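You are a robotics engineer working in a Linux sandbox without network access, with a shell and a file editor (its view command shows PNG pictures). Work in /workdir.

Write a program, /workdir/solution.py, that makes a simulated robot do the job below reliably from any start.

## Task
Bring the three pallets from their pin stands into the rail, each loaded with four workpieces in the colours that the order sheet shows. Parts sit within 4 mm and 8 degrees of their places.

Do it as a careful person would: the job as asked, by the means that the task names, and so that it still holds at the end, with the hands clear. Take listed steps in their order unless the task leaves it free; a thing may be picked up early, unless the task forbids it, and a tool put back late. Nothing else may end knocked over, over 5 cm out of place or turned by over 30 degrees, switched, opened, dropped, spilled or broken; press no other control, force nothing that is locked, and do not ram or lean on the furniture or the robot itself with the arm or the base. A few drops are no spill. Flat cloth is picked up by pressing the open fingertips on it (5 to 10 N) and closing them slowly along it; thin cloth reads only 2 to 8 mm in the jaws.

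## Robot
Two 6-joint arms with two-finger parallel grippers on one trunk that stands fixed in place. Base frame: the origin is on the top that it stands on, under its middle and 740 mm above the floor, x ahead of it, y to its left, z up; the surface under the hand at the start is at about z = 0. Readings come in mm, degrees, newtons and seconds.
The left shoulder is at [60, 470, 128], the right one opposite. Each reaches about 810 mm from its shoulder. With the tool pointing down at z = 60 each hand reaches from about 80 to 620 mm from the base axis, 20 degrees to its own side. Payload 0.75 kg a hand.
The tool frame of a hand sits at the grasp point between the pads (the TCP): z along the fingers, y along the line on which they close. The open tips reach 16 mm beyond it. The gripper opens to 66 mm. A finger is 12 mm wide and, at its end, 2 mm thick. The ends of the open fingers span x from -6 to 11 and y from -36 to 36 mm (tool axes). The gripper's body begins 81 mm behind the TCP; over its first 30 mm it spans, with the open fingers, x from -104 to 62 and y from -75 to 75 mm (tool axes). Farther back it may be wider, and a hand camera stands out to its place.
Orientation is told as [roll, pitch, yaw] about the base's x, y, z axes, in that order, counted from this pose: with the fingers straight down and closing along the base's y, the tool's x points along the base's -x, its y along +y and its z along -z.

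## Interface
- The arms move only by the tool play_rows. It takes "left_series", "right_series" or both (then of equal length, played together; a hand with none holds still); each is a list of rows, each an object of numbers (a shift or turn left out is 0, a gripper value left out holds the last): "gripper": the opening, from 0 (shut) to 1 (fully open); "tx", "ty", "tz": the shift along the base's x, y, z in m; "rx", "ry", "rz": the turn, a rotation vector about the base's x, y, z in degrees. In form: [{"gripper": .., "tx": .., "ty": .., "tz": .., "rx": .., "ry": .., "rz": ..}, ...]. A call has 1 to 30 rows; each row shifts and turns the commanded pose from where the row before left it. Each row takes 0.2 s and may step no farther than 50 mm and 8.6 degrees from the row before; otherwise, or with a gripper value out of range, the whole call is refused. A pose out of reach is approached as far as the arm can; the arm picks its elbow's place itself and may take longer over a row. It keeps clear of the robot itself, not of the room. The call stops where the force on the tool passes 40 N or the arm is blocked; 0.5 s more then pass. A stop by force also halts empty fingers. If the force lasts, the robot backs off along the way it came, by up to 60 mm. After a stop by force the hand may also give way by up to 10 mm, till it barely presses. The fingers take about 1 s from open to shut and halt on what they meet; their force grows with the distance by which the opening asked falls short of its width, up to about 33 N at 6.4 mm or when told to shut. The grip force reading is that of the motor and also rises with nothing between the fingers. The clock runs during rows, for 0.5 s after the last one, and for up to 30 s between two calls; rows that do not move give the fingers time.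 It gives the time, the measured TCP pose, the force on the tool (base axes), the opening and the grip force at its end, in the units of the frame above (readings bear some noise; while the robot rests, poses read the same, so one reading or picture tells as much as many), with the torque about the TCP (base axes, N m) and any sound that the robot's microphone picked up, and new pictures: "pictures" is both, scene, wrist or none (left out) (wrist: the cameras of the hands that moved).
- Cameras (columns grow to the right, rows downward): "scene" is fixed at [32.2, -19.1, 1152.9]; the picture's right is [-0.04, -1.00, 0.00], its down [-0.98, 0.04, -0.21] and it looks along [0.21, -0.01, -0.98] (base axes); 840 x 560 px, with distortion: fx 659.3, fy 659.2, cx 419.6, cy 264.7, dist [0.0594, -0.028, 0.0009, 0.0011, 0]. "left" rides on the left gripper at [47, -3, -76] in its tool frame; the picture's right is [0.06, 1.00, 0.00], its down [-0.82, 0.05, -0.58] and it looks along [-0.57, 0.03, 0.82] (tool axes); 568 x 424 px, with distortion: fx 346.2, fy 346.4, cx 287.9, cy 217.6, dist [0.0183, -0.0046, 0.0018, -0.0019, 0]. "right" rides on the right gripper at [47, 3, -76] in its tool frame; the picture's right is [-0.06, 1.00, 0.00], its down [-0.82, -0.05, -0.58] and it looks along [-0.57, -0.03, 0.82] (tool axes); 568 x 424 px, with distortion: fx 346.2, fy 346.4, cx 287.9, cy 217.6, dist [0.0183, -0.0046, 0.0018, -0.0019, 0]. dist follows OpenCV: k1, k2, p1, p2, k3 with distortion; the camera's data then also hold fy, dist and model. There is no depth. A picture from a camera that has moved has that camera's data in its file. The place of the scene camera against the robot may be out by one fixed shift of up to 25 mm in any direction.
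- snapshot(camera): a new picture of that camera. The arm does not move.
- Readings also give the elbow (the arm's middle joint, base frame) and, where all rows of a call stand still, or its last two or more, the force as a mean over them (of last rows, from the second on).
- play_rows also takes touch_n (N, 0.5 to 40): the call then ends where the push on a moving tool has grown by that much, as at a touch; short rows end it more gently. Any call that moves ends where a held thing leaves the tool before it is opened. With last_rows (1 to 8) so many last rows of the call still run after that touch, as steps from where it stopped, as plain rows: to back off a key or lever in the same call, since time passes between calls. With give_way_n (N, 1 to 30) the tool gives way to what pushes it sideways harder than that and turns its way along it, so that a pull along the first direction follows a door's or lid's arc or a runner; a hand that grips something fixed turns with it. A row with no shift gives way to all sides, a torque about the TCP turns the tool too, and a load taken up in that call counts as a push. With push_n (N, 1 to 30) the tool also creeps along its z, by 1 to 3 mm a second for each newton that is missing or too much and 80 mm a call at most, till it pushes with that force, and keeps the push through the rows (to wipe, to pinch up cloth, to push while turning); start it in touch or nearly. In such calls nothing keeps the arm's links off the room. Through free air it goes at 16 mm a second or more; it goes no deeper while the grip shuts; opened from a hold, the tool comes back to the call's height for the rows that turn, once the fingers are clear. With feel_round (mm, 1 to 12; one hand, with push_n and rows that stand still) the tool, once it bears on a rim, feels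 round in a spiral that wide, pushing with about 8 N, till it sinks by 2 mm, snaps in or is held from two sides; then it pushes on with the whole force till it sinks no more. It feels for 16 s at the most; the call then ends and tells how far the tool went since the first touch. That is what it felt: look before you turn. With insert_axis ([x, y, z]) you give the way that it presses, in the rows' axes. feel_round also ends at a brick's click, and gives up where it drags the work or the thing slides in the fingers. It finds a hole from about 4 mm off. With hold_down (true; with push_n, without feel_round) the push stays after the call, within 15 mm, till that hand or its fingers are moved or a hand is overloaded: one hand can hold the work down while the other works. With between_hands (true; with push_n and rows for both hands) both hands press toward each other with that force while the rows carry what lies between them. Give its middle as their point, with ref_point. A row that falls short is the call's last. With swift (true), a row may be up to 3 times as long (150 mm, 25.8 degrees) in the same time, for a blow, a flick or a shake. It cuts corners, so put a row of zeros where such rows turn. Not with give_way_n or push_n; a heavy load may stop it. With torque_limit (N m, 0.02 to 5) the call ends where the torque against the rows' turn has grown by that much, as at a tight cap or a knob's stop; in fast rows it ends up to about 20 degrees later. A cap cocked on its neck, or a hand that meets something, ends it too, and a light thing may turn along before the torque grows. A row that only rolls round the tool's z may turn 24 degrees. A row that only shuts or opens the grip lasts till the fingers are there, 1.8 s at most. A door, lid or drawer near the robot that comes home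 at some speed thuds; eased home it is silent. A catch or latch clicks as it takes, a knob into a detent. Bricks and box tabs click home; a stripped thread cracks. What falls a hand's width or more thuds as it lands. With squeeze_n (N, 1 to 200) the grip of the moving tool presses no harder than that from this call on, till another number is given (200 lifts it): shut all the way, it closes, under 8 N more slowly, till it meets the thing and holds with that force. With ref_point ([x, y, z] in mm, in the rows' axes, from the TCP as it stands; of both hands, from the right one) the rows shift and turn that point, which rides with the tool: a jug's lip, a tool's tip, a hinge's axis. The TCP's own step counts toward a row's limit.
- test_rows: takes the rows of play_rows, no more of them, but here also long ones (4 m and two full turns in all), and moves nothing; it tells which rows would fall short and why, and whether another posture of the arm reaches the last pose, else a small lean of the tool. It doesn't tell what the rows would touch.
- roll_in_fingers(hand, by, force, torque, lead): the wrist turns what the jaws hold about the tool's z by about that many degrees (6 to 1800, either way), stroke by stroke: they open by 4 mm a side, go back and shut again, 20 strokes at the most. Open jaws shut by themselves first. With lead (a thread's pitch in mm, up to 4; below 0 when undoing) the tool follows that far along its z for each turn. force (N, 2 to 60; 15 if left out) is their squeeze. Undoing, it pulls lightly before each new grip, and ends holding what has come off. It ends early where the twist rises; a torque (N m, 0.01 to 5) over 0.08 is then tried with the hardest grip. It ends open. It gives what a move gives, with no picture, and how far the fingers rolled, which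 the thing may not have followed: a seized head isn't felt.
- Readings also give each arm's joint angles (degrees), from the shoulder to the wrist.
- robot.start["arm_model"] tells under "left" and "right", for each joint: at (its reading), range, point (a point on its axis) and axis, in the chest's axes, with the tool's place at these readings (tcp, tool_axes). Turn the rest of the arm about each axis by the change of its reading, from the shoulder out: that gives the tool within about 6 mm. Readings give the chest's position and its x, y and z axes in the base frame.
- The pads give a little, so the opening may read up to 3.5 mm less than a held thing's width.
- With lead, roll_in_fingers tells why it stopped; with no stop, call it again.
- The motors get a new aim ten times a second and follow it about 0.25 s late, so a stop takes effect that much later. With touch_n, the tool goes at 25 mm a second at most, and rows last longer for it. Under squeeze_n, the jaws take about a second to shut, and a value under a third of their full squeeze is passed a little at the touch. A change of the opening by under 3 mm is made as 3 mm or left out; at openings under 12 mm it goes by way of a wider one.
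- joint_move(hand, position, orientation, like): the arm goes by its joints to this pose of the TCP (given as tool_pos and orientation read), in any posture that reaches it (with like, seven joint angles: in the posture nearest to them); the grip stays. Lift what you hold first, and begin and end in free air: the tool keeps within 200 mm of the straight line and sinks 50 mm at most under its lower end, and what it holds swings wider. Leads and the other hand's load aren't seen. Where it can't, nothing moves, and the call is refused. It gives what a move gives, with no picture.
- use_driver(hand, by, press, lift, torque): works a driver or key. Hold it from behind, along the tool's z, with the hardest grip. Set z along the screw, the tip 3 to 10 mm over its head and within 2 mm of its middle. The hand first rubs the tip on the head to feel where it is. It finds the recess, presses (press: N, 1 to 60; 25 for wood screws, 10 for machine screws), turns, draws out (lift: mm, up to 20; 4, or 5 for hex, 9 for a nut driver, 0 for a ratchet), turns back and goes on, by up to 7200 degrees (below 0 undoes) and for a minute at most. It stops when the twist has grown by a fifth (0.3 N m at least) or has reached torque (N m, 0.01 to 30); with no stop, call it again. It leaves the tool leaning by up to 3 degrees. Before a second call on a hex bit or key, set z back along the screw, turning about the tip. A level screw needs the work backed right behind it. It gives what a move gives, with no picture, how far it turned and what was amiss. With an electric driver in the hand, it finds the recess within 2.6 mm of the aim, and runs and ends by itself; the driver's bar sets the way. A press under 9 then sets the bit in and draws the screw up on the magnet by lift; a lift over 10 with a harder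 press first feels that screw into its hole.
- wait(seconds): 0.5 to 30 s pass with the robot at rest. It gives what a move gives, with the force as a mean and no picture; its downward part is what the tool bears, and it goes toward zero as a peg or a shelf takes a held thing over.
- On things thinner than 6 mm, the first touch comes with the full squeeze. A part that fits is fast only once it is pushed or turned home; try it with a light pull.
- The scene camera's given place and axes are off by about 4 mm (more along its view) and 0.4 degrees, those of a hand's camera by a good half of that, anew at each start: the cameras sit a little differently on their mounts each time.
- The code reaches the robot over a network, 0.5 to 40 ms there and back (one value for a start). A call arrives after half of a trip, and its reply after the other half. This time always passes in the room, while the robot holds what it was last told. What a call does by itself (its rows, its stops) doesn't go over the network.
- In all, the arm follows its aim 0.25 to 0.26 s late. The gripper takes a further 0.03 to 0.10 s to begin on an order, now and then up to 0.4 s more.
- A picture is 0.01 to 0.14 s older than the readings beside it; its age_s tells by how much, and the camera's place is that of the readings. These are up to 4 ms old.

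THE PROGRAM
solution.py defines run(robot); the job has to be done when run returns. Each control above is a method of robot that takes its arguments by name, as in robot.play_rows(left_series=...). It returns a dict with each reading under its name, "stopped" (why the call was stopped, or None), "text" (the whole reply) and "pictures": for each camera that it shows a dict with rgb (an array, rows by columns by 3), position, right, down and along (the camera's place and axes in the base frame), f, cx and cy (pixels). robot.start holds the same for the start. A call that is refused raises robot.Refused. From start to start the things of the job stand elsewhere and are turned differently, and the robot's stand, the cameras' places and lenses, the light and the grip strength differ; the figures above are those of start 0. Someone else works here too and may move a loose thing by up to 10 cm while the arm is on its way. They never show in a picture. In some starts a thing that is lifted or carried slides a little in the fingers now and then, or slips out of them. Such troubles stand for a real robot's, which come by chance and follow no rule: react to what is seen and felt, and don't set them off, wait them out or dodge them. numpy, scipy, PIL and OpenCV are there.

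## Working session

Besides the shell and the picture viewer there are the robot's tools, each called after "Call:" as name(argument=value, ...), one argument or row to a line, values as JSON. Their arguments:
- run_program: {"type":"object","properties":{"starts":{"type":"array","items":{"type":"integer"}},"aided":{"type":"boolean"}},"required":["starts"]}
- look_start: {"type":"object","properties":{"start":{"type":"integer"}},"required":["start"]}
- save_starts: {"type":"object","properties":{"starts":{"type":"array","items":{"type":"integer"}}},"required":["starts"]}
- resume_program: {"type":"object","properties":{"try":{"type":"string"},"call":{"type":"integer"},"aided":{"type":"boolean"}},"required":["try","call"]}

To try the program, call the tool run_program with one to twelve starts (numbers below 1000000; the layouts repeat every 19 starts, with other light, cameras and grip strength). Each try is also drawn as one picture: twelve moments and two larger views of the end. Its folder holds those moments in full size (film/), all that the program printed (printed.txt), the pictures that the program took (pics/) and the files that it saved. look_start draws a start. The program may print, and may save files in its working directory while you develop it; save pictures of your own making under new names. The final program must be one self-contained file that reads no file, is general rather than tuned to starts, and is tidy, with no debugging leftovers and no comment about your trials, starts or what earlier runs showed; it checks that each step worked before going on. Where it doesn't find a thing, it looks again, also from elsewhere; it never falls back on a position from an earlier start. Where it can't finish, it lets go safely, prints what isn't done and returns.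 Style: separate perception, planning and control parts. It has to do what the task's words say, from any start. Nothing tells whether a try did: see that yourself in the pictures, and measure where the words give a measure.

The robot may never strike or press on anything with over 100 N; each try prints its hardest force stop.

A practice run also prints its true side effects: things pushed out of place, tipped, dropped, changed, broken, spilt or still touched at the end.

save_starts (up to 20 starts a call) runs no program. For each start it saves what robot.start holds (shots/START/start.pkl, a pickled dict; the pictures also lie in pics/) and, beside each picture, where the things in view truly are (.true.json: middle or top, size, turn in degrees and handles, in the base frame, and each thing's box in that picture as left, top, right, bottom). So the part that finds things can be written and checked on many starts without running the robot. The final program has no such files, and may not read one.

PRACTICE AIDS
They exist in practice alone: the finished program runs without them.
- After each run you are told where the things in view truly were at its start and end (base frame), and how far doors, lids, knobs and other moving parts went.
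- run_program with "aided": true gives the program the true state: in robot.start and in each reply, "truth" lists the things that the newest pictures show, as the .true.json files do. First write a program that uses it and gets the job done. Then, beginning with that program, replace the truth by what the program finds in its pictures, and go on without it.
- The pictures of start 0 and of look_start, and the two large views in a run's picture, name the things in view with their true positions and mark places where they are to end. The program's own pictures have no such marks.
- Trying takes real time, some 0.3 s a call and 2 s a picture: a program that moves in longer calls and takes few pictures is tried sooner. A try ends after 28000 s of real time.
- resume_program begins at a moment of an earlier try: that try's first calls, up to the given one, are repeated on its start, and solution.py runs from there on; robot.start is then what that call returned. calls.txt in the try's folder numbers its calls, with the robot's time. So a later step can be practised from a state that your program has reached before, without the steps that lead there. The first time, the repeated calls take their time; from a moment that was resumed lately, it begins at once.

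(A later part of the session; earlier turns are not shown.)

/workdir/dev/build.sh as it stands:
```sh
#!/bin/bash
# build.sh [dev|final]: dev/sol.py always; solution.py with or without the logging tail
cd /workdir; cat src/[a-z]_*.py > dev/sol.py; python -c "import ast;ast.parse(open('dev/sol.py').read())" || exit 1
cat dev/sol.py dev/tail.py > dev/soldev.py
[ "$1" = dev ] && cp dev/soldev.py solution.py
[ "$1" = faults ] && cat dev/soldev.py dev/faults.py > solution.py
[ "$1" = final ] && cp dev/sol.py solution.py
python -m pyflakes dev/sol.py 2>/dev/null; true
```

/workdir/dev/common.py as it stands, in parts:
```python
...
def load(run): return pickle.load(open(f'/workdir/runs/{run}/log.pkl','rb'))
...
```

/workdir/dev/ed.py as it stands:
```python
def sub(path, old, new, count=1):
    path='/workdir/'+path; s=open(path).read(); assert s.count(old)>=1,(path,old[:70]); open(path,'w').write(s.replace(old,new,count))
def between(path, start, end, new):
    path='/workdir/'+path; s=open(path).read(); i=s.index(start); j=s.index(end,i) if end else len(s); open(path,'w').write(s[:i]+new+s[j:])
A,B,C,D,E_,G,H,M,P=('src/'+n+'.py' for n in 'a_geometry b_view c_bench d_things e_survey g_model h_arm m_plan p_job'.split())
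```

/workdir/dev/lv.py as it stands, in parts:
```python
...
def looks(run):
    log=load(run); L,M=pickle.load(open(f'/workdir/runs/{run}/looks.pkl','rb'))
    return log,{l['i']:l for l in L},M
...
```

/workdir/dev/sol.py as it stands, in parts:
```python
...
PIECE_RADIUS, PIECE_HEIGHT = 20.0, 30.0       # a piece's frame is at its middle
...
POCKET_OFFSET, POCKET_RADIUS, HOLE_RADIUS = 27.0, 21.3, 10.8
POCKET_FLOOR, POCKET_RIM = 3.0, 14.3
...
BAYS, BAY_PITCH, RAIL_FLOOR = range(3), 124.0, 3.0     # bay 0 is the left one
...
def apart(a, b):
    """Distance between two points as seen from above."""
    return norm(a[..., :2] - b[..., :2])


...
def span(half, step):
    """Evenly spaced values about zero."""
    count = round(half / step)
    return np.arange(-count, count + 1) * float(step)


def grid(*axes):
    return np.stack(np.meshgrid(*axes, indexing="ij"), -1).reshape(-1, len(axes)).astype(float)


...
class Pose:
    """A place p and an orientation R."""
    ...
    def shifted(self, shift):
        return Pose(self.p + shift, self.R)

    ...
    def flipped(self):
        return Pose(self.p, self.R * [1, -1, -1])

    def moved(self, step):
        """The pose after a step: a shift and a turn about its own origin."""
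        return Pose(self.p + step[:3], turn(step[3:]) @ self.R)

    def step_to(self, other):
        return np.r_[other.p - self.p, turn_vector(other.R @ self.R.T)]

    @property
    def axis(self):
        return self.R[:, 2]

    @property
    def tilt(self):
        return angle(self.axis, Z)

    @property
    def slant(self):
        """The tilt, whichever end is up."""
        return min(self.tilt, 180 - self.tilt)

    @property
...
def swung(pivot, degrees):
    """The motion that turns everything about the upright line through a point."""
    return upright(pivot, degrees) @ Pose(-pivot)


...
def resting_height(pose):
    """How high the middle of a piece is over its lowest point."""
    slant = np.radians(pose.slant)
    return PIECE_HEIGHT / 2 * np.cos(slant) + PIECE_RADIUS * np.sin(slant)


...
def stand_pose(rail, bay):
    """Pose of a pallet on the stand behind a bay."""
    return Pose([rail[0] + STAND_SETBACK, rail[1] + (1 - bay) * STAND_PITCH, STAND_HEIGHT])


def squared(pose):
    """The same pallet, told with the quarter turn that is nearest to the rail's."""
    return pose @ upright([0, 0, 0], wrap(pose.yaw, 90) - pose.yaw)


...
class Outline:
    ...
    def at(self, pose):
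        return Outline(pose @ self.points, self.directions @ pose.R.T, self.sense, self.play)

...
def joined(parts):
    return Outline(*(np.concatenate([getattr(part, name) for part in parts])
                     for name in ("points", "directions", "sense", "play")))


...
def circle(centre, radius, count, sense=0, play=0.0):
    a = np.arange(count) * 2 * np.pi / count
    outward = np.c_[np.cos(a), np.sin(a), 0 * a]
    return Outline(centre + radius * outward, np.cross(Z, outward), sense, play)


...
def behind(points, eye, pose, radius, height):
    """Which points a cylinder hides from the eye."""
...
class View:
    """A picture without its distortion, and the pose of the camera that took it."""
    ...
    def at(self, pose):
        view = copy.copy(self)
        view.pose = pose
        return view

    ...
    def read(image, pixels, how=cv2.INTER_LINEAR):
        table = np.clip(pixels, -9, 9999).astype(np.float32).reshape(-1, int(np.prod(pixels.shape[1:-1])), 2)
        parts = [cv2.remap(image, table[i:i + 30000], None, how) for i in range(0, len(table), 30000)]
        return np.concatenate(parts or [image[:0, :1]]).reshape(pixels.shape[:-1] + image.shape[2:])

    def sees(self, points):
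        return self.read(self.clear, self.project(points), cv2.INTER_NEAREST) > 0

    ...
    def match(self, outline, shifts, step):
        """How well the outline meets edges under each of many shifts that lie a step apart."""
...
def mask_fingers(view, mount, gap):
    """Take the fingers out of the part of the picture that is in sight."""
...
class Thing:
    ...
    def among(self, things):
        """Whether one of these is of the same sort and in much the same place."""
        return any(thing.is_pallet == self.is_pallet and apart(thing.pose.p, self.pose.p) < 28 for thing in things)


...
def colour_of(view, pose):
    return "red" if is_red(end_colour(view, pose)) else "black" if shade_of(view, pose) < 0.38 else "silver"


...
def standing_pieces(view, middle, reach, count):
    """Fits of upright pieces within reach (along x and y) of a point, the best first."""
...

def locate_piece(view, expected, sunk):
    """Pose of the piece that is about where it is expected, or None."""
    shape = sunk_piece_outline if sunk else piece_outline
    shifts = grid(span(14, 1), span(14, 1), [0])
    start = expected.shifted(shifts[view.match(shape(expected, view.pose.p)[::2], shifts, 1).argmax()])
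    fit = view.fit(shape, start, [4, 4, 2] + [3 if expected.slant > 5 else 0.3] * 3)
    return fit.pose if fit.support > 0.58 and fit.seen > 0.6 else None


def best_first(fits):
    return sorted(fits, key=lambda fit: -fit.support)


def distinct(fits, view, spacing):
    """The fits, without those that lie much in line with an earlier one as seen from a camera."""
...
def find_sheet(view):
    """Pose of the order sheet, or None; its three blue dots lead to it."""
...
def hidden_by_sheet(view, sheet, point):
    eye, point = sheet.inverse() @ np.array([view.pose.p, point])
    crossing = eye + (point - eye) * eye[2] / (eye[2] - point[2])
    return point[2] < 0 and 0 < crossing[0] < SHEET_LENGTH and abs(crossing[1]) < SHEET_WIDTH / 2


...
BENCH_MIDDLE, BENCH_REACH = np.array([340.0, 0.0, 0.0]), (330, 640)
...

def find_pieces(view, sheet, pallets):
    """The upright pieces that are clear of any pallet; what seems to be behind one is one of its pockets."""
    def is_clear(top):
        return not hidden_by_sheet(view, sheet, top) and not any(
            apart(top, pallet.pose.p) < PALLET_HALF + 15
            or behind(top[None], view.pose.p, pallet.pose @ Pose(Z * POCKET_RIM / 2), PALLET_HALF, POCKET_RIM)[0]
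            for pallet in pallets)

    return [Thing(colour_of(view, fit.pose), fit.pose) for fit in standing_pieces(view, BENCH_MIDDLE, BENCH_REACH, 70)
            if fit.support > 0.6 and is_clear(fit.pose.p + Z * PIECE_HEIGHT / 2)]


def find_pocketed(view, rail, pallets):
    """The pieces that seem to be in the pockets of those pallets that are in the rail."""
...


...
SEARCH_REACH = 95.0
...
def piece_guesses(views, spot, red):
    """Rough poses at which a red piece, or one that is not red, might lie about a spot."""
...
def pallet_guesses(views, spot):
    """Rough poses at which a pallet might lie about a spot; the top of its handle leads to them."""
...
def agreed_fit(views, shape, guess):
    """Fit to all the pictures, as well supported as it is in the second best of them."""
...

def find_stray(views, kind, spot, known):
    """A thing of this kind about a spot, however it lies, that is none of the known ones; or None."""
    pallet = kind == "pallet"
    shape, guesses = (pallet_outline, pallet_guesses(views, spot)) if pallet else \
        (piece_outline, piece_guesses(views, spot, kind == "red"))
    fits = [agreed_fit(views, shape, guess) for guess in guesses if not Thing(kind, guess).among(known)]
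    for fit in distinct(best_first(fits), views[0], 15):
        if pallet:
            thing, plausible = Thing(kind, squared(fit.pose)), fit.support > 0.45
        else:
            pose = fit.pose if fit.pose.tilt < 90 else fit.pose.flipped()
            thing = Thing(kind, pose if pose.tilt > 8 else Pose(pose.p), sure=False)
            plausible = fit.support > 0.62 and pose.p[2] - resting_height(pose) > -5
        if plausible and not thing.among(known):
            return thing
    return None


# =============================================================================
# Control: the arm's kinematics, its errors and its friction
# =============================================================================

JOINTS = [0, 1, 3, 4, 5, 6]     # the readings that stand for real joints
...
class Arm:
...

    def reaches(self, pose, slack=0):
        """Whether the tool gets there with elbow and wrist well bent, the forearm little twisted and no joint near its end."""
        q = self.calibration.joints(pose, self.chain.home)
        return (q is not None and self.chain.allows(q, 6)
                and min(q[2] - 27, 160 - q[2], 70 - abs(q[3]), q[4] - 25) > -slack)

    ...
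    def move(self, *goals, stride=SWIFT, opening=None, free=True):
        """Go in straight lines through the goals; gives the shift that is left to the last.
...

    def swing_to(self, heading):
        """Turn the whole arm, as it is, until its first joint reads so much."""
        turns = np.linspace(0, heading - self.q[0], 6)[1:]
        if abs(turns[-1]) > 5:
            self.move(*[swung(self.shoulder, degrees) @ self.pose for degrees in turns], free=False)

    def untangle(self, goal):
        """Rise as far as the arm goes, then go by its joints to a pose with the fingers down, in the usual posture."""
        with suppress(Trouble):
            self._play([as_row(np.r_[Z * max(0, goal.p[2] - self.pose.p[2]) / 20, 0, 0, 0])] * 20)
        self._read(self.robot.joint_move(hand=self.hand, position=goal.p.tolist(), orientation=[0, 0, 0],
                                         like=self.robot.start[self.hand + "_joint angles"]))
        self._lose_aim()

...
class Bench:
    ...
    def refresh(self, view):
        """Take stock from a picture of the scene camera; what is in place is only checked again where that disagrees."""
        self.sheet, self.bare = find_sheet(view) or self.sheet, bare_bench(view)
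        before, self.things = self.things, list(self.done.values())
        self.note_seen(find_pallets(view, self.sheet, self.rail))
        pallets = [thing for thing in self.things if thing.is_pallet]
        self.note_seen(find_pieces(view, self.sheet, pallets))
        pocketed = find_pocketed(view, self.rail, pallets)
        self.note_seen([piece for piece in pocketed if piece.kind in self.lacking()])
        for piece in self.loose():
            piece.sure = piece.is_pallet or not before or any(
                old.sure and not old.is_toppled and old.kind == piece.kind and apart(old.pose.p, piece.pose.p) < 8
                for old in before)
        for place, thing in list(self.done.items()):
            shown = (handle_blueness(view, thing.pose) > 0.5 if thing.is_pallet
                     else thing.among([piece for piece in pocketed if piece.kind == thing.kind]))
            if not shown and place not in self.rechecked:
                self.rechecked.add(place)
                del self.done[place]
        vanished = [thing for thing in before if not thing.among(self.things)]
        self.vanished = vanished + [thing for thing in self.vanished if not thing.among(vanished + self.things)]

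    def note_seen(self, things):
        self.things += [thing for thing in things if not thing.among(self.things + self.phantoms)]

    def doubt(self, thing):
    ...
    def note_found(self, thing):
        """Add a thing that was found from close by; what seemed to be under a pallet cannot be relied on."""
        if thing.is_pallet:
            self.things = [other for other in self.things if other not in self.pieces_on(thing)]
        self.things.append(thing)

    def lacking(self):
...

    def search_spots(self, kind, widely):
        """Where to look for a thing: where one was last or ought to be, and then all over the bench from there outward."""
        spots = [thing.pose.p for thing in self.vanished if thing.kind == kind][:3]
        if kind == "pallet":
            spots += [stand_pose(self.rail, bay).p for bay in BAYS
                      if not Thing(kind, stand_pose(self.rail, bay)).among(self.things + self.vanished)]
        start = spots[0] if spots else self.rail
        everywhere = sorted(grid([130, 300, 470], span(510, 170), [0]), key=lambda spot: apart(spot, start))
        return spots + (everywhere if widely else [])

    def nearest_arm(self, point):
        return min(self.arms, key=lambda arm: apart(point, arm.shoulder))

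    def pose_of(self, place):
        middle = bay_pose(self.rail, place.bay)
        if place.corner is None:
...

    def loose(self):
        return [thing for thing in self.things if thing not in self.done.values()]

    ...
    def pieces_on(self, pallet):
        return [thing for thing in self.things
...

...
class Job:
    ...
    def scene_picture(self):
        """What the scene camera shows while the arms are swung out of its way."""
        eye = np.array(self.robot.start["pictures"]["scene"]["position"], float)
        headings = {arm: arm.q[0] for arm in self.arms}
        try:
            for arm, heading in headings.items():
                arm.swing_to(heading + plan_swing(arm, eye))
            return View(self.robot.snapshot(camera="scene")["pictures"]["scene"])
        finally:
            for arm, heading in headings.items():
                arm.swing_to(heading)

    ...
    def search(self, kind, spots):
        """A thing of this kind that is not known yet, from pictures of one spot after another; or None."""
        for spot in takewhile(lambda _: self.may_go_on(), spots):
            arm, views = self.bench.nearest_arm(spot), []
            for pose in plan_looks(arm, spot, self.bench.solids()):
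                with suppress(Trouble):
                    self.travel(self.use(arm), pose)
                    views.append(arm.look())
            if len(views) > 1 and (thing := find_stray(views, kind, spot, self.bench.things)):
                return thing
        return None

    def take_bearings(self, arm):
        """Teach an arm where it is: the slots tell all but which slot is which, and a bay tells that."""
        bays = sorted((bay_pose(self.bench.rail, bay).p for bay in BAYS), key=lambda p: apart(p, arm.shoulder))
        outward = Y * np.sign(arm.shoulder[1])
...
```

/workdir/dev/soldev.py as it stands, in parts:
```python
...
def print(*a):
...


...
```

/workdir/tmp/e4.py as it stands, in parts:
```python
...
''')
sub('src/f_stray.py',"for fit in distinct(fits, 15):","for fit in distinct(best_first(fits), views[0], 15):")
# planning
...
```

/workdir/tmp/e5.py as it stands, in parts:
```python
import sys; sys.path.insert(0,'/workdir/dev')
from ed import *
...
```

```bash
cd /workdir/dev; cat > /workdir/tmp/e6.py <<'E'
import sys; sys.path.insert(0,'/workdir/dev')
from ed import *
between(D,'def locate_piece','def best_first','''def pocket_is_empty(view, seat_pose):
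    """Whether the hole in a pocket's floor shows where a piece would cover it."""
    hole = circle(Z * -PIECE_HEIGHT / 2, HOLE_RADIUS, 30)
    pocket = joined([hole, circle(Z * (POCKET_RIM - POCKET_FLOOR - PIECE_HEIGHT / 2), POCKET_RADIUS, 40)])
    shifts = grid(span(5, 1), span(5, 1), [0])
    start = seat_pose.shifted(shifts[view.match(pocket.at(seat_pose), shifts, 1).argmax()])
    found = view.fit(lambda pose, eye: pocket.at(pose), start, [3, 3, 2, 0.3, 0.3, 0.3]).pose
    return view.fit(lambda pose, eye: hole.at(pose), found, [0.5] * 3 + [0.1] * 3, (2, 2)).support > 0.55


def locate_piece(view, expected, sunk):
    """Pose of the piece that is about where it is expected, or None."""
    if sunk and pocket_is_empty(view, Pose(expected.p)):
        return None
    shape = sunk_piece_outline if sunk else piece_outline
    shifts = grid(span(14, 1), span(14, 1), [0])
    start = expected.shifted(shifts[view.match(shape(expected, view.pose.p)[::2], shifts, 1).argmax()])
    fit = view.fit(shape, start, [4, 4, 2] + [3 if expected.slant > 5 else 0.3] * 3)
    return fit.pose if fit.support > (0.52 if sunk else 0.58) and fit.seen > 0.6 else None


''')
sub(D,'(0.52 if sunk else 0.58)','0.58')
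F='src/f_stray.py'
between(F,'def find_stray',None,'''def find_stray(views, kind, spot, known):
    """A thing of this kind about a spot, however it lies, that is none of the known ones; or None."""
    if kind == "pallet":
        shape, guesses = pallet_outline, pallet_guesses(views, spot)
    else:
        standing = [fit.pose for view in views for fit in standing_pieces(view, spot, [2 * SEARCH_REACH] * 2, 12)]
        shape, guesses = piece_outline, standing + piece_guesses(views, spot, kind == "red")
    fits = [agreed_fit(views, shape, guess) for guess in guesses if not Thing(kind, guess).among(known)]
    for fit in distinct(best_first(fits), views[0], 15):
        if kind == "pallet":
            thing, plausible = Thing(kind, squared(fit.pose)), fit.support > 0.45
        else:
            pose = fit.pose if fit.pose.tilt < 90 else fit.pose.flipped()
            thing = Thing(kind, pose if pose.tilt > 8 else Pose(pose.p), sure=False)
            plausible = fit.support > 0.62 and pose.p[2] - resting_height(pose) > -5 and (
                thing.is_toppled or any(view.sees(pose.p) and colour_of(view, pose) == kind for view in views))
        if plausible and not thing.among(known):
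            return thing
    return None


''')
between(H,'    def swing_to','    def untangle','''    def swing_to(self, heading):
        """Turn the whole arm, as it is, about its base."""
        turns = np.linspace(0, heading - self.heading, 6)[1:]
        if abs(turns[-1]) > 5:
            self.move(*[swung(self.shoulder, degrees) @ self.pose for degrees in turns], free=False)

''')
sub(H,'''    def reaches(self''','''    @property
    def heading(self):
        """The first joint's angle, counter-clockwise from above."""
        return self.q[0] * self.chain.axes[0, 2]

    def reaches(self''')
sub(P,'headings = {arm: arm.q[0] for arm in self.arms}','headings = {arm: arm.heading for arm in self.arms}')
between(M,'    def search_spots','    def nearest_arm','''    def search_spots(self, kind, widely):
        """Where to look for a thing: where one was last, where others of its sort are, and then all over the bench."""
        spots = [thing.pose.p for thing in self.vanished if thing.kind == kind][:3]
        if kind == "pallet":
            spots += [stand_pose(self.rail, bay).p for bay in BAYS
                      if not Thing(kind, stand_pose(self.rail, bay)).among(self.things + self.vanished)]
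        else:
            pieces = [thing.pose.p for thing in self.loose() if not thing.is_pallet]
            sides = [[point for point in pieces if self.nearest_arm(point) is arm] for arm in self.arms]
            spots += [np.mean(side, 0) for side in sorted(sides, key=len) if side]
        start = spots[0] if spots else self.rail
        everywhere = sorted(grid([130, 300, 470], span(510, 170), [0]), key=lambda spot: apart(spot, start))
        return spots + (everywhere if widely else [])

''')
sub(M,'''            self.things = [other for other in self.things if other not in self.pieces_on(thing)]
        self.things.append(thing)''','''            self.things = [other for other in self.things if other not in self.pieces_on(thing)]
        thing.sure = thing.sure or not (self.done or thing.is_toppled)
        self.things.append(thing)''')
sub(M,'piece.sure = piece.is_pallet or not before or any(','piece.sure = piece.is_pallet or not self.done or any(')
E
python /workdir/tmp/e6.py; ./build.sh dev; cat > t67.py <<'E'
import pickle,sys,time
from sol import *
np.set_printoptions(precision=1,suppress=True,linewidth=200)
run='018_start43'
L=pickle.load(open(f'/workdir/runs/{run}/log.pkl','rb')); LK,_=pickle.load(open(f'/workdir/runs/{run}/looks.pkl','rb'))
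def view(i):
    k=next(k for k in LK if k['i']==i and k['hand']!='scene')
    v=View(L[i][2]['pictures'][k['hand']]).at(Pose(*k['cam'])); mask_fingers(v,Pose(*k['mount']),k['gap']); return v
print(pocket_is_empty(view(349),Pose([277.1,-30.7,21])),pocket_is_empty(view(443),Pose([278.5,40.1,21.5])))
for ids,spot in (((402,404,406),[130,-170,0]),((388,390,392),[300,-170,0])):
    V=[view(i) for i in ids]; known=[Thing('pallet',Pose([250,-57,3]))]+[Thing('red',Pose([250+a,-57+b,21])) for a in (-27,27) for b in (-27,27)]
    for kind in ('silver','silver','black'):
        t=time.time(); r=find_stray(V,kind,np.array(spot,float),known); print(kind,r and r.pose.p,'%.1f'%(time.time()-t)); known+=[r] if r else []
E
python t67.py
```

```text
True False
silver [ 245.3 -263.9   19.7] 9.8
silver [ 177.6 -280.2   19.2] 9.7
black None 9.3
silver None 9.7
silver None 9.3
black None 9.1
```

```bash
cd /workdir/dev; cat > t68.py <<'E'
import pickle,sys,time,re
from sol import *
np.set_printoptions(precision=1,suppress=True,linewidth=200)
for run in sys.argv[1:]:
    L=pickle.load(open(f'/workdir/runs/{run}/log.pkl','rb')); LK,_=pickle.load(open(f'/workdir/runs/{run}/looks.pkl','rb'))
    txt=open(f'/workdir/runs/{run}/dev.txt').read()
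    real=[np.array(m.split(),float) for m in re.findall(r'miss inf (?:red|black|silver) \[(.*)\]',txt)]+([np.array([177.6,-280.2,19])] if '43' in run else [])
    pals=[Thing('pallet',Pose(np.array(m.split(),float))) for m in re.findall(r'miss \S+ pallet \[(.*)\]',txt)]
    sc=next(k for k in LK if k['hand']=='scene'); sheet=find_sheet(View(L[sc['i']][2]['pictures']['scene']).at(Pose(*sc['cam']))) if L[sc['i']][0]=='snapshot' else find_sheet(View(next(l for l in L if l[0]=='snapshot')[2]['pictures']['scene']).at(Pose(*sc['cam'])))
    good=[];bad=[];t=time.time();n=0
    for k in LK:
        if k['who'] not in ('search','take_bearings','sight_bay','find_top') or k['i']<12: continue
        v=View(L[k['i']][2]['pictures'][k['hand']]).at(Pose(*k['cam'])); mask_fingers(v,Pose(*k['mount']),k['gap']); n+=1
        for f in standing_pieces(v,v.pose.p+v.pose.axis*200,(200,200),16):
            top=f.pose.p+Z*15
            if f.support<.55 or hidden_by_sheet(v,sheet,top) or any(apart(top,p.pose.p)<67 or behind(top[None],v.pose.p,p.pose@Pose(Z*7),52,14)[0] for p in pals): continue
            d=min(apart(f.pose.p,p) for p in real)
            (good if d<12 else bad).append((round(float(f.support),2),k['who'],k['i'],f.pose.p,colour_of(v,f.pose)))
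    print(run,n,'%.1f s'%((time.time()-t)/n),'good',[(g[0],g[4][0]) for g in good]); print('   bad',bad)
E
python t68.py 018_start43 018_start36 014_start9 014_start10 014_start11 009_start1 009_start13 009_start17
```

```text
018_start43 31 0.2 s good [(0.87, 'b'), (0.87, 'b'), (0.92, 'b'), (0.87, 'b'), (0.8, 's'), (0.68, 's'), (0.98, 'r'), (0.75, 's'), (0.84, 's'), (0.78, 's'), (0.86, 's'), (0.83, 's'), (0.87, 's')]
   bad [(0.56, 'take_bearings', 72, array([ 259.3, -260.2,   20.8]), 'silver'), (0.77, 'find_top', 315, array([ 444.6, -507.1,   18.6]), 'silver'), (0.72, 'find_top', 315, array([ 442.3, -574.7,   12.2]), 'silver'), (0.66, 'find_top', 315, array([ 373.7, -576.4,   19.5]), 'silver'), (0.8, 'find_top', 411, array([ 435.3, -367.8,   15.9]), 'silver'), (0.64, 'find_top', 411, array([ 445.8, -184.2,   16.2]), 'silver')]
018_start36 6 0.2 s good [(0.97, 'r'), (0.88, 'r'), (0.87, 'b'), (0.8, 's'), (0.76, 'b')]
   bad []
014_start9 6 0.2 s good [(0.99, 'r'), (0.96, 'b'), (0.81, 's'), (0.8, 'b'), (0.8, 's'), (0.74, 's'), (0.97, 'r')]
   bad [(0.77, 'take_bearings', 79, array([ 232.4, -234.2,   17.2]), 'silver'), (0.65, 'find_top', 256, array([ 244.7, -443. ,   17.6]), 'silver')]
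014_start10 6 0.2 s good [(0.92, 'r'), (0.9, 'r'), (0.89, 'b'), (0.86, 'b'), (0.84, 's'), (0.83, 's'), (0.92, 'r')]
   bad [(0.65, 'find_top', 275, array([ 517.2, -450.9,   16.5]), 'silver'), (0.55, 'find_top', 275, array([ 546.2, -682.3,   19.1]), 'silver')]
014_start11 5 0.2 s good [(0.95, 'r'), (0.87, 'r'), (0.87, 'b'), (0.86, 'b'), (0.79, 's'), (0.79, 's')]
   bad [(0.57, 'take_bearings', 77, array([ 240. , -292.3,   20.6]), 'silver')]Traceback (most recent call last):
  File "/workdir/dev/t68.py", line 17, in <module>
    d=min(apart(f.pose.p,p) for p in real)
ValueError: min() iterable argument is empty
```

```bash
cd /workdir/dev; cat > /workdir/tmp/e7.py <<'E'
import sys; sys.path.insert(0,'/workdir/dev')
from ed import *
F='src/f_stray.py'
sub(F,'''        standing = [fit.pose for view in views for fit in standing_pieces(view, spot, [2 * SEARCH_REACH] * 2, 12)]
        shape, guesses = piece_outline, standing + piece_guesses(views, spot, kind == "red")''','''        shape, guesses = piece_outline, piece_guesses(views, spot, kind == "red")''')
sub(F,'Pose(pose.p), sure=False)','Pose(pose.p))')
sub(E_,'def find_pieces(view, sheet, pallets):','def find_pieces(view, sheet, pallets, middle=BENCH_MIDDLE, reach=BENCH_REACH):')
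sub(E_,'standing_pieces(view, BENCH_MIDDLE, BENCH_REACH, 70)','standing_pieces(view, middle, reach, 70)')
sub(M,'thing.sure = thing.sure or not (self.done or thing.is_toppled)','thing.sure = thing.is_pallet or not (self.done or thing.is_toppled)')
sub(M,'''        pallets = [thing for thing in self.things if thing.is_pallet]
        self.note_seen(find_pieces(view, self.sheet, pallets))
        pocketed = find_pocketed(view, self.rail, pallets)''','''        self.note_seen(find_pieces(view, self.sheet, self.pallets()))
        pocketed = find_pocketed(view, self.rail, self.pallets())''')
sub(M,'''    def loose(self):''','''    def pallets(self):
        return [thing for thing in self.things if thing.is_pallet]

    def loose(self):''')
sub(M,'''        self.things += [thing for thing in things if not thing.among(self.things + self.phantoms)]
''','''        self.things += [thing for thing in things if self.is_news(thing)]

    def is_news(self, thing):
        return not thing.among(self.things + self.phantoms)
''')
sub(P,'''            if len(views) > 1 and (thing := find_stray(views, kind, spot, self.bench.things)):
                return thing
''','''            if len(views) > 1 and (thing := find_stray(views, kind, spot, self.bench.things)):
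                return thing
            for view in views:
                for piece in find_pieces(view, self.bench.sheet, self.bench.pallets(), spot, [2 * SEARCH_REACH] * 2):
                    if piece.kind == kind and self.bench.is_news(piece):
                        return piece
''')
E
python /workdir/tmp/e7.py; ./build.sh dev; python t67.py; time python mock.py "[32]"; grep -E "SWING|swing_to" ../tmp/dry32.txt | head
```

```text
True False
silver [ 245.  -263.8   19.9] 8.7
silver [ 177.6 -280.1   19.2] 8.6
black None 8.6
silver None 8.8
silver None 8.9
black None 8.6
32 ['All three pallets are in the rail, loaded as the sheet shows.', 'real 18 cpu 19 calls 342 looks 61'] 16 [341 t586]    
[2 t5] SWING left -120 [  30.6  546.5  909.7]
[4 t12]    mv swing_to l [-34.2 244.9 304.0] left [-0.1  0.1  0.0] rot 0.0 gap 66.0 F [0, 0, 0]
[7 t19]    mv swing_to l [ 302.1  501.0  304.0] left [-0.0  0.0  0.0] rot 0.0 gap 66.0 F [0, 0, 0]
[336 t571] SWING left -120 [  30.6  546.5  909.7]
[338 t578]    mv swing_to l [-34.1 247.3 299.9] left [ 0.1  0.1  0.0] rot 0.0 gap 66.0 F [0, 0, 0]
[341 t586]    mv swing_to l [ 300.1  499.8  299.9] left [-0.0 -0.1 -0.0] rot 0.0 gap 66.0 F [0, 0, 0]
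real	0m18.415s
user	0m18.699s
sys	0m0.224s
```

Call:
run_program(
  starts=[32,43,26],
)

```text
start 32: the program ran to its end; ended at 694 s after 379 calls; force stops 0; side effects: none; picture: runs/019_start32/film.png
truly, at the start (base frame, mm): practice pallet middle [410.0, 185.0, 82.0], turned -90.0 degrees; practice pallet middle [410.0, 25.0, 82.0], turned -90.0 degrees; practice pallet middle [564.0, -248.0, 28.0], turned 61.0 degrees; tall red workpiece middle [337.0, 380.0, 19.0], turned 53.0 degrees; tall silver workpiece middle [323.0, 478.0, 19.0], turned 53.0 degrees; tall red workpiece middle [295.0, 324.0, 19.0], turned 53.0 degrees; tall black workpiece middle [239.0, 366.0, 19.0], turned 53.0 degrees; tall silver workpiece middle [379.0, 436.0, 19.0], turned 53.0 degrees; tall black workpiece middle [286.0, -346.0, 19.0], turned 94.0 degrees; tall black workpiece middle [281.0, 422.0, 19.0], turned 53.0 degrees; tall silver workpiece middle [211.0, -282.0, 19.0], turned 94.0 degrees; tall black workpiece middle [291.0, -416.0, 19.0], turned 94.0 degrees; tall red workpiece middle [221.0, -421.0, 19.0], turned 94.0 degrees; tall silver workpiece middle [281.0, -276.0, 19.0], turned 94.0 degrees; tall red workpiece middle [216.0, -351.0, 19.0], turned 94.0 degrees; green supply tray middle [251.0, -349.0, 7.0], turned -86.0 degrees
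truly, at the end (base frame, mm): practice pallet middle [259.0, 149.0, 31.0], turned -90.0 degrees; practice pallet middle [261.0, 26.0, 31.0], turned -90.0 degrees; practice pallet middle [260.0, -99.0, 31.0], turned 90.0 degrees; tall red workpiece middle [286.0, 176.0, 21.0], turned 53.0 degrees; tall silver workpiece middle [233.0, 123.0, 21.0], turned 53.0 degrees; tall red workpiece middle [233.0, 176.0, 21.0], turned 53.0 degrees; tall black workpiece middle [288.0, 55.0, 21.0], turned 52.0 degrees; tall silver workpiece middle [233.0, 54.0, 21.0], turned 53.0 degrees; tall black workpiece middle [234.0, -1.0, 21.0], turned 97.0 degrees; tall black workpiece middle [287.0, 122.0, 21.0], turned 52.0 degrees; tall silver workpiece middle [288.0, -1.0, 21.0], turned 95.0 degrees; tall black workpiece middle [233.0, -71.0, 21.0], turned 96.0 degrees; tall red workpiece middle [287.0, -127.0, 21.0], turned 65.0 degrees; tall silver workpiece middle [288.0, -73.0, 21.0], turned 95.0 degrees; tall red workpiece middle [234.0, -127.0, 21.0], turned 95.0 degrees; blue supply tray middle [309.0, 401.0, 7.0], turned -127.0 degrees
Taking a fresh look: stopped in row 7 (right hand): the held thing left the tool; the commanded pose is now the measured
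All three pallets are in the rail, loaded as the sheet shows.
real 954 cpu 39 calls 380 looks 65

start 43: the program ran to its end; ended at 2010 s after 869 calls; force stops 0; side effects: none; picture: runs/019_start43/film.png
truly, at the start (base frame, mm): practice pallet middle [410.0, 235.0, 82.0], turned -90.0 degrees; practice pallet middle [410.0, 75.0, 82.0], turned -90.0 degrees; practice pallet middle [410.0, -85.0, 82.0], turned -90.0 degrees; tall red workpiece middle [357.0, 466.0, 19.0], turned 114.0 degrees; tall silver workpiece middle [265.0, 502.0, 19.0], turned 114.0 degrees; tall red workpiece middle [385.0, 402.0, 19.0], turned 114.0 degrees; tall black workpiece middle [321.0, 373.0, 19.0], turned 114.0 degrees; tall silver workpiece middle [329.0, 530.0, 19.0], turned 114.0 degrees; tall black workpiece middle [272.0, -323.0, 19.0], turned 103.0 degrees; tall black workpiece middle [293.0, 438.0, 19.0], turned 114.0 degrees; tall black workpiece middle [287.0, -391.0, 19.0], turned 103.0 degrees; tall red workpiece middle [219.0, -407.0, 19.0], turned 103.0 degrees; tall red workpiece middle [203.0, -339.0, 19.0], turned 103.0 degrees; green supply tray middle [238.0, -331.0, 7.0], turned -77.0 degrees; green centre cap middle [435.0, -705.0, 8.0], turned -90.0 degrees; thumb nut middle [370.0, -735.0, 7.0], turned -90.0 degrees
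truly, at the end (base frame, mm): practice pallet middle [260.0, 197.0, 31.0], turned -90.0 degrees; practice pallet middle [261.0, 75.0, 31.0], turned -90.0 degrees; practice pallet middle [261.0, -49.0, 31.0], turned -89.0 degrees; tall red workpiece middle [234.0, 224.0, 21.0], turned 113.0 degrees; tall silver workpiece middle [233.0, 170.0, 21.0], turned 113.0 degrees; tall red workpiece middle [287.0, 225.0, 21.0], turned 113.0 degrees; tall black workpiece middle [289.0, 102.0, 21.0], turned 114.0 degrees; tall silver workpiece middle [233.0, 103.0, 21.0], turned 114.0 degrees; tall black workpiece middle [233.0, -23.0, 21.0], turned 103.0 degrees; tall black workpiece middle [288.0, 171.0, 21.0], turned 114.0 degrees; tall silver workpiece middle [288.0, 47.0, 21.0], turned 103.0 degrees; tall black workpiece middle [235.0, 47.0, 21.0], turned 102.0 degrees; tall red workpiece middle [288.0, -77.0, 21.0], turned 58.0 degrees; tall silver workpiece middle [288.0, -21.0, 21.0], turned 103.0 degrees; tall red workpiece middle [234.0, -76.0, 21.0], turned 104.0 degrees; planet gear middle [285.0, -735.0, 9.0], turned -90.0 degrees
Not done: pallet in the left bay.
Not done: red in the back left pocket of the left bay.
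Not done: black in the back right pocket of the left bay.
Not done: red in the front left pocket of the left bay.
Not done: silver in the front right pocket of the left bay.
Not done: red in the back right pocket of the right bay.
real 2983 cpu 289 calls 870 looks 235

start 26: the program ran to its end; ended at 854 s after 458 calls; force stops 0; side effects: none; picture: runs/019_start26/film.png
truly, at the start (base frame, mm): practice pallet middle [410.0, 135.0, 82.0], turned -90.0 degrees; practice pallet middle [410.0, -25.0, 82.0], turned -90.0 degrees; practice pallet middle [410.0, -185.0, 82.0], turned -90.0 degrees; tall red workpiece middle [290.0, 320.0, 19.0], turned 91.0 degrees; tall silver workpiece middle [219.0, 389.0, 19.0], turned 91.0 degrees; tall red workpiece middle [292.0, 250.0, 19.0], turned 91.0 degrees; tall black workpiece middle [222.0, 249.0, 19.0], turned 91.0 degrees; tall silver workpiece middle [289.0, 390.0, 19.0], turned 91.0 degrees; tall black workpiece middle [315.0, -404.0, 19.0], turned 75.0 degrees; tall black workpiece middle [221.0, 319.0, 19.0], turned 91.0 degrees; tall silver workpiece middle [266.0, -318.0, 19.0], turned 75.0 degrees; tall black workpiece middle [297.0, -471.0, 19.0], turned 75.0 degrees; tall red workpiece middle [229.0, -453.0, 19.0], turned 75.0 degrees; tall silver workpiece middle [333.0, -336.0, 19.0], turned 75.0 degrees; tall red workpiece middle [248.0, -386.0, 19.0], turned 75.0 degrees; order sheet middle [601.0, 39.0, 133.0], turned -87.0 degrees
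truly, at the end (base frame, mm): practice pallet middle [259.0, 98.0, 31.0], turned -90.0 degrees; practice pallet middle [259.0, -26.0, 31.0], turned -90.0 degrees; practice pallet middle [259.0, -149.0, 31.0], turned -90.0 degrees; tall red workpiece middle [232.0, 126.0, 21.0], turned 92.0 degrees; tall silver workpiece middle [232.0, 72.0, 21.0], turned 137.0 degrees; tall red workpiece middle [287.0, 126.0, 21.0], turned 94.0 degrees; tall black workpiece middle [285.0, 2.0, 21.0], turned 91.0 degrees; tall silver workpiece middle [232.0, 2.0, 21.0], turned 91.0 degrees; tall black workpiece middle [232.0, -53.0, 21.0], turned 79.0 degrees; tall black workpiece middle [285.0, 72.0, 21.0], turned 91.0 degrees; tall silver workpiece middle [286.0, -121.0, 21.0], turned 75.0 degrees; tall black workpiece middle [232.0, -121.0, 21.0], turned 75.0 degrees; tall red workpiece middle [233.0, -176.0, 21.0], turned 90.0 degrees; tall silver workpiece middle [285.0, -52.0, 21.0], turned 75.0 degrees; tall red workpiece middle [286.0, -175.0, 21.0], turned 75.0 degrees; green supply tray middle [281.0, -395.0, 7.0], turned -105.0 degrees
Taking a fresh look: the pallet is not where it was
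All three pallets are in the rail, loaded as the sheet shows.
real 1177 cpu 67 calls 459 looks 87
```

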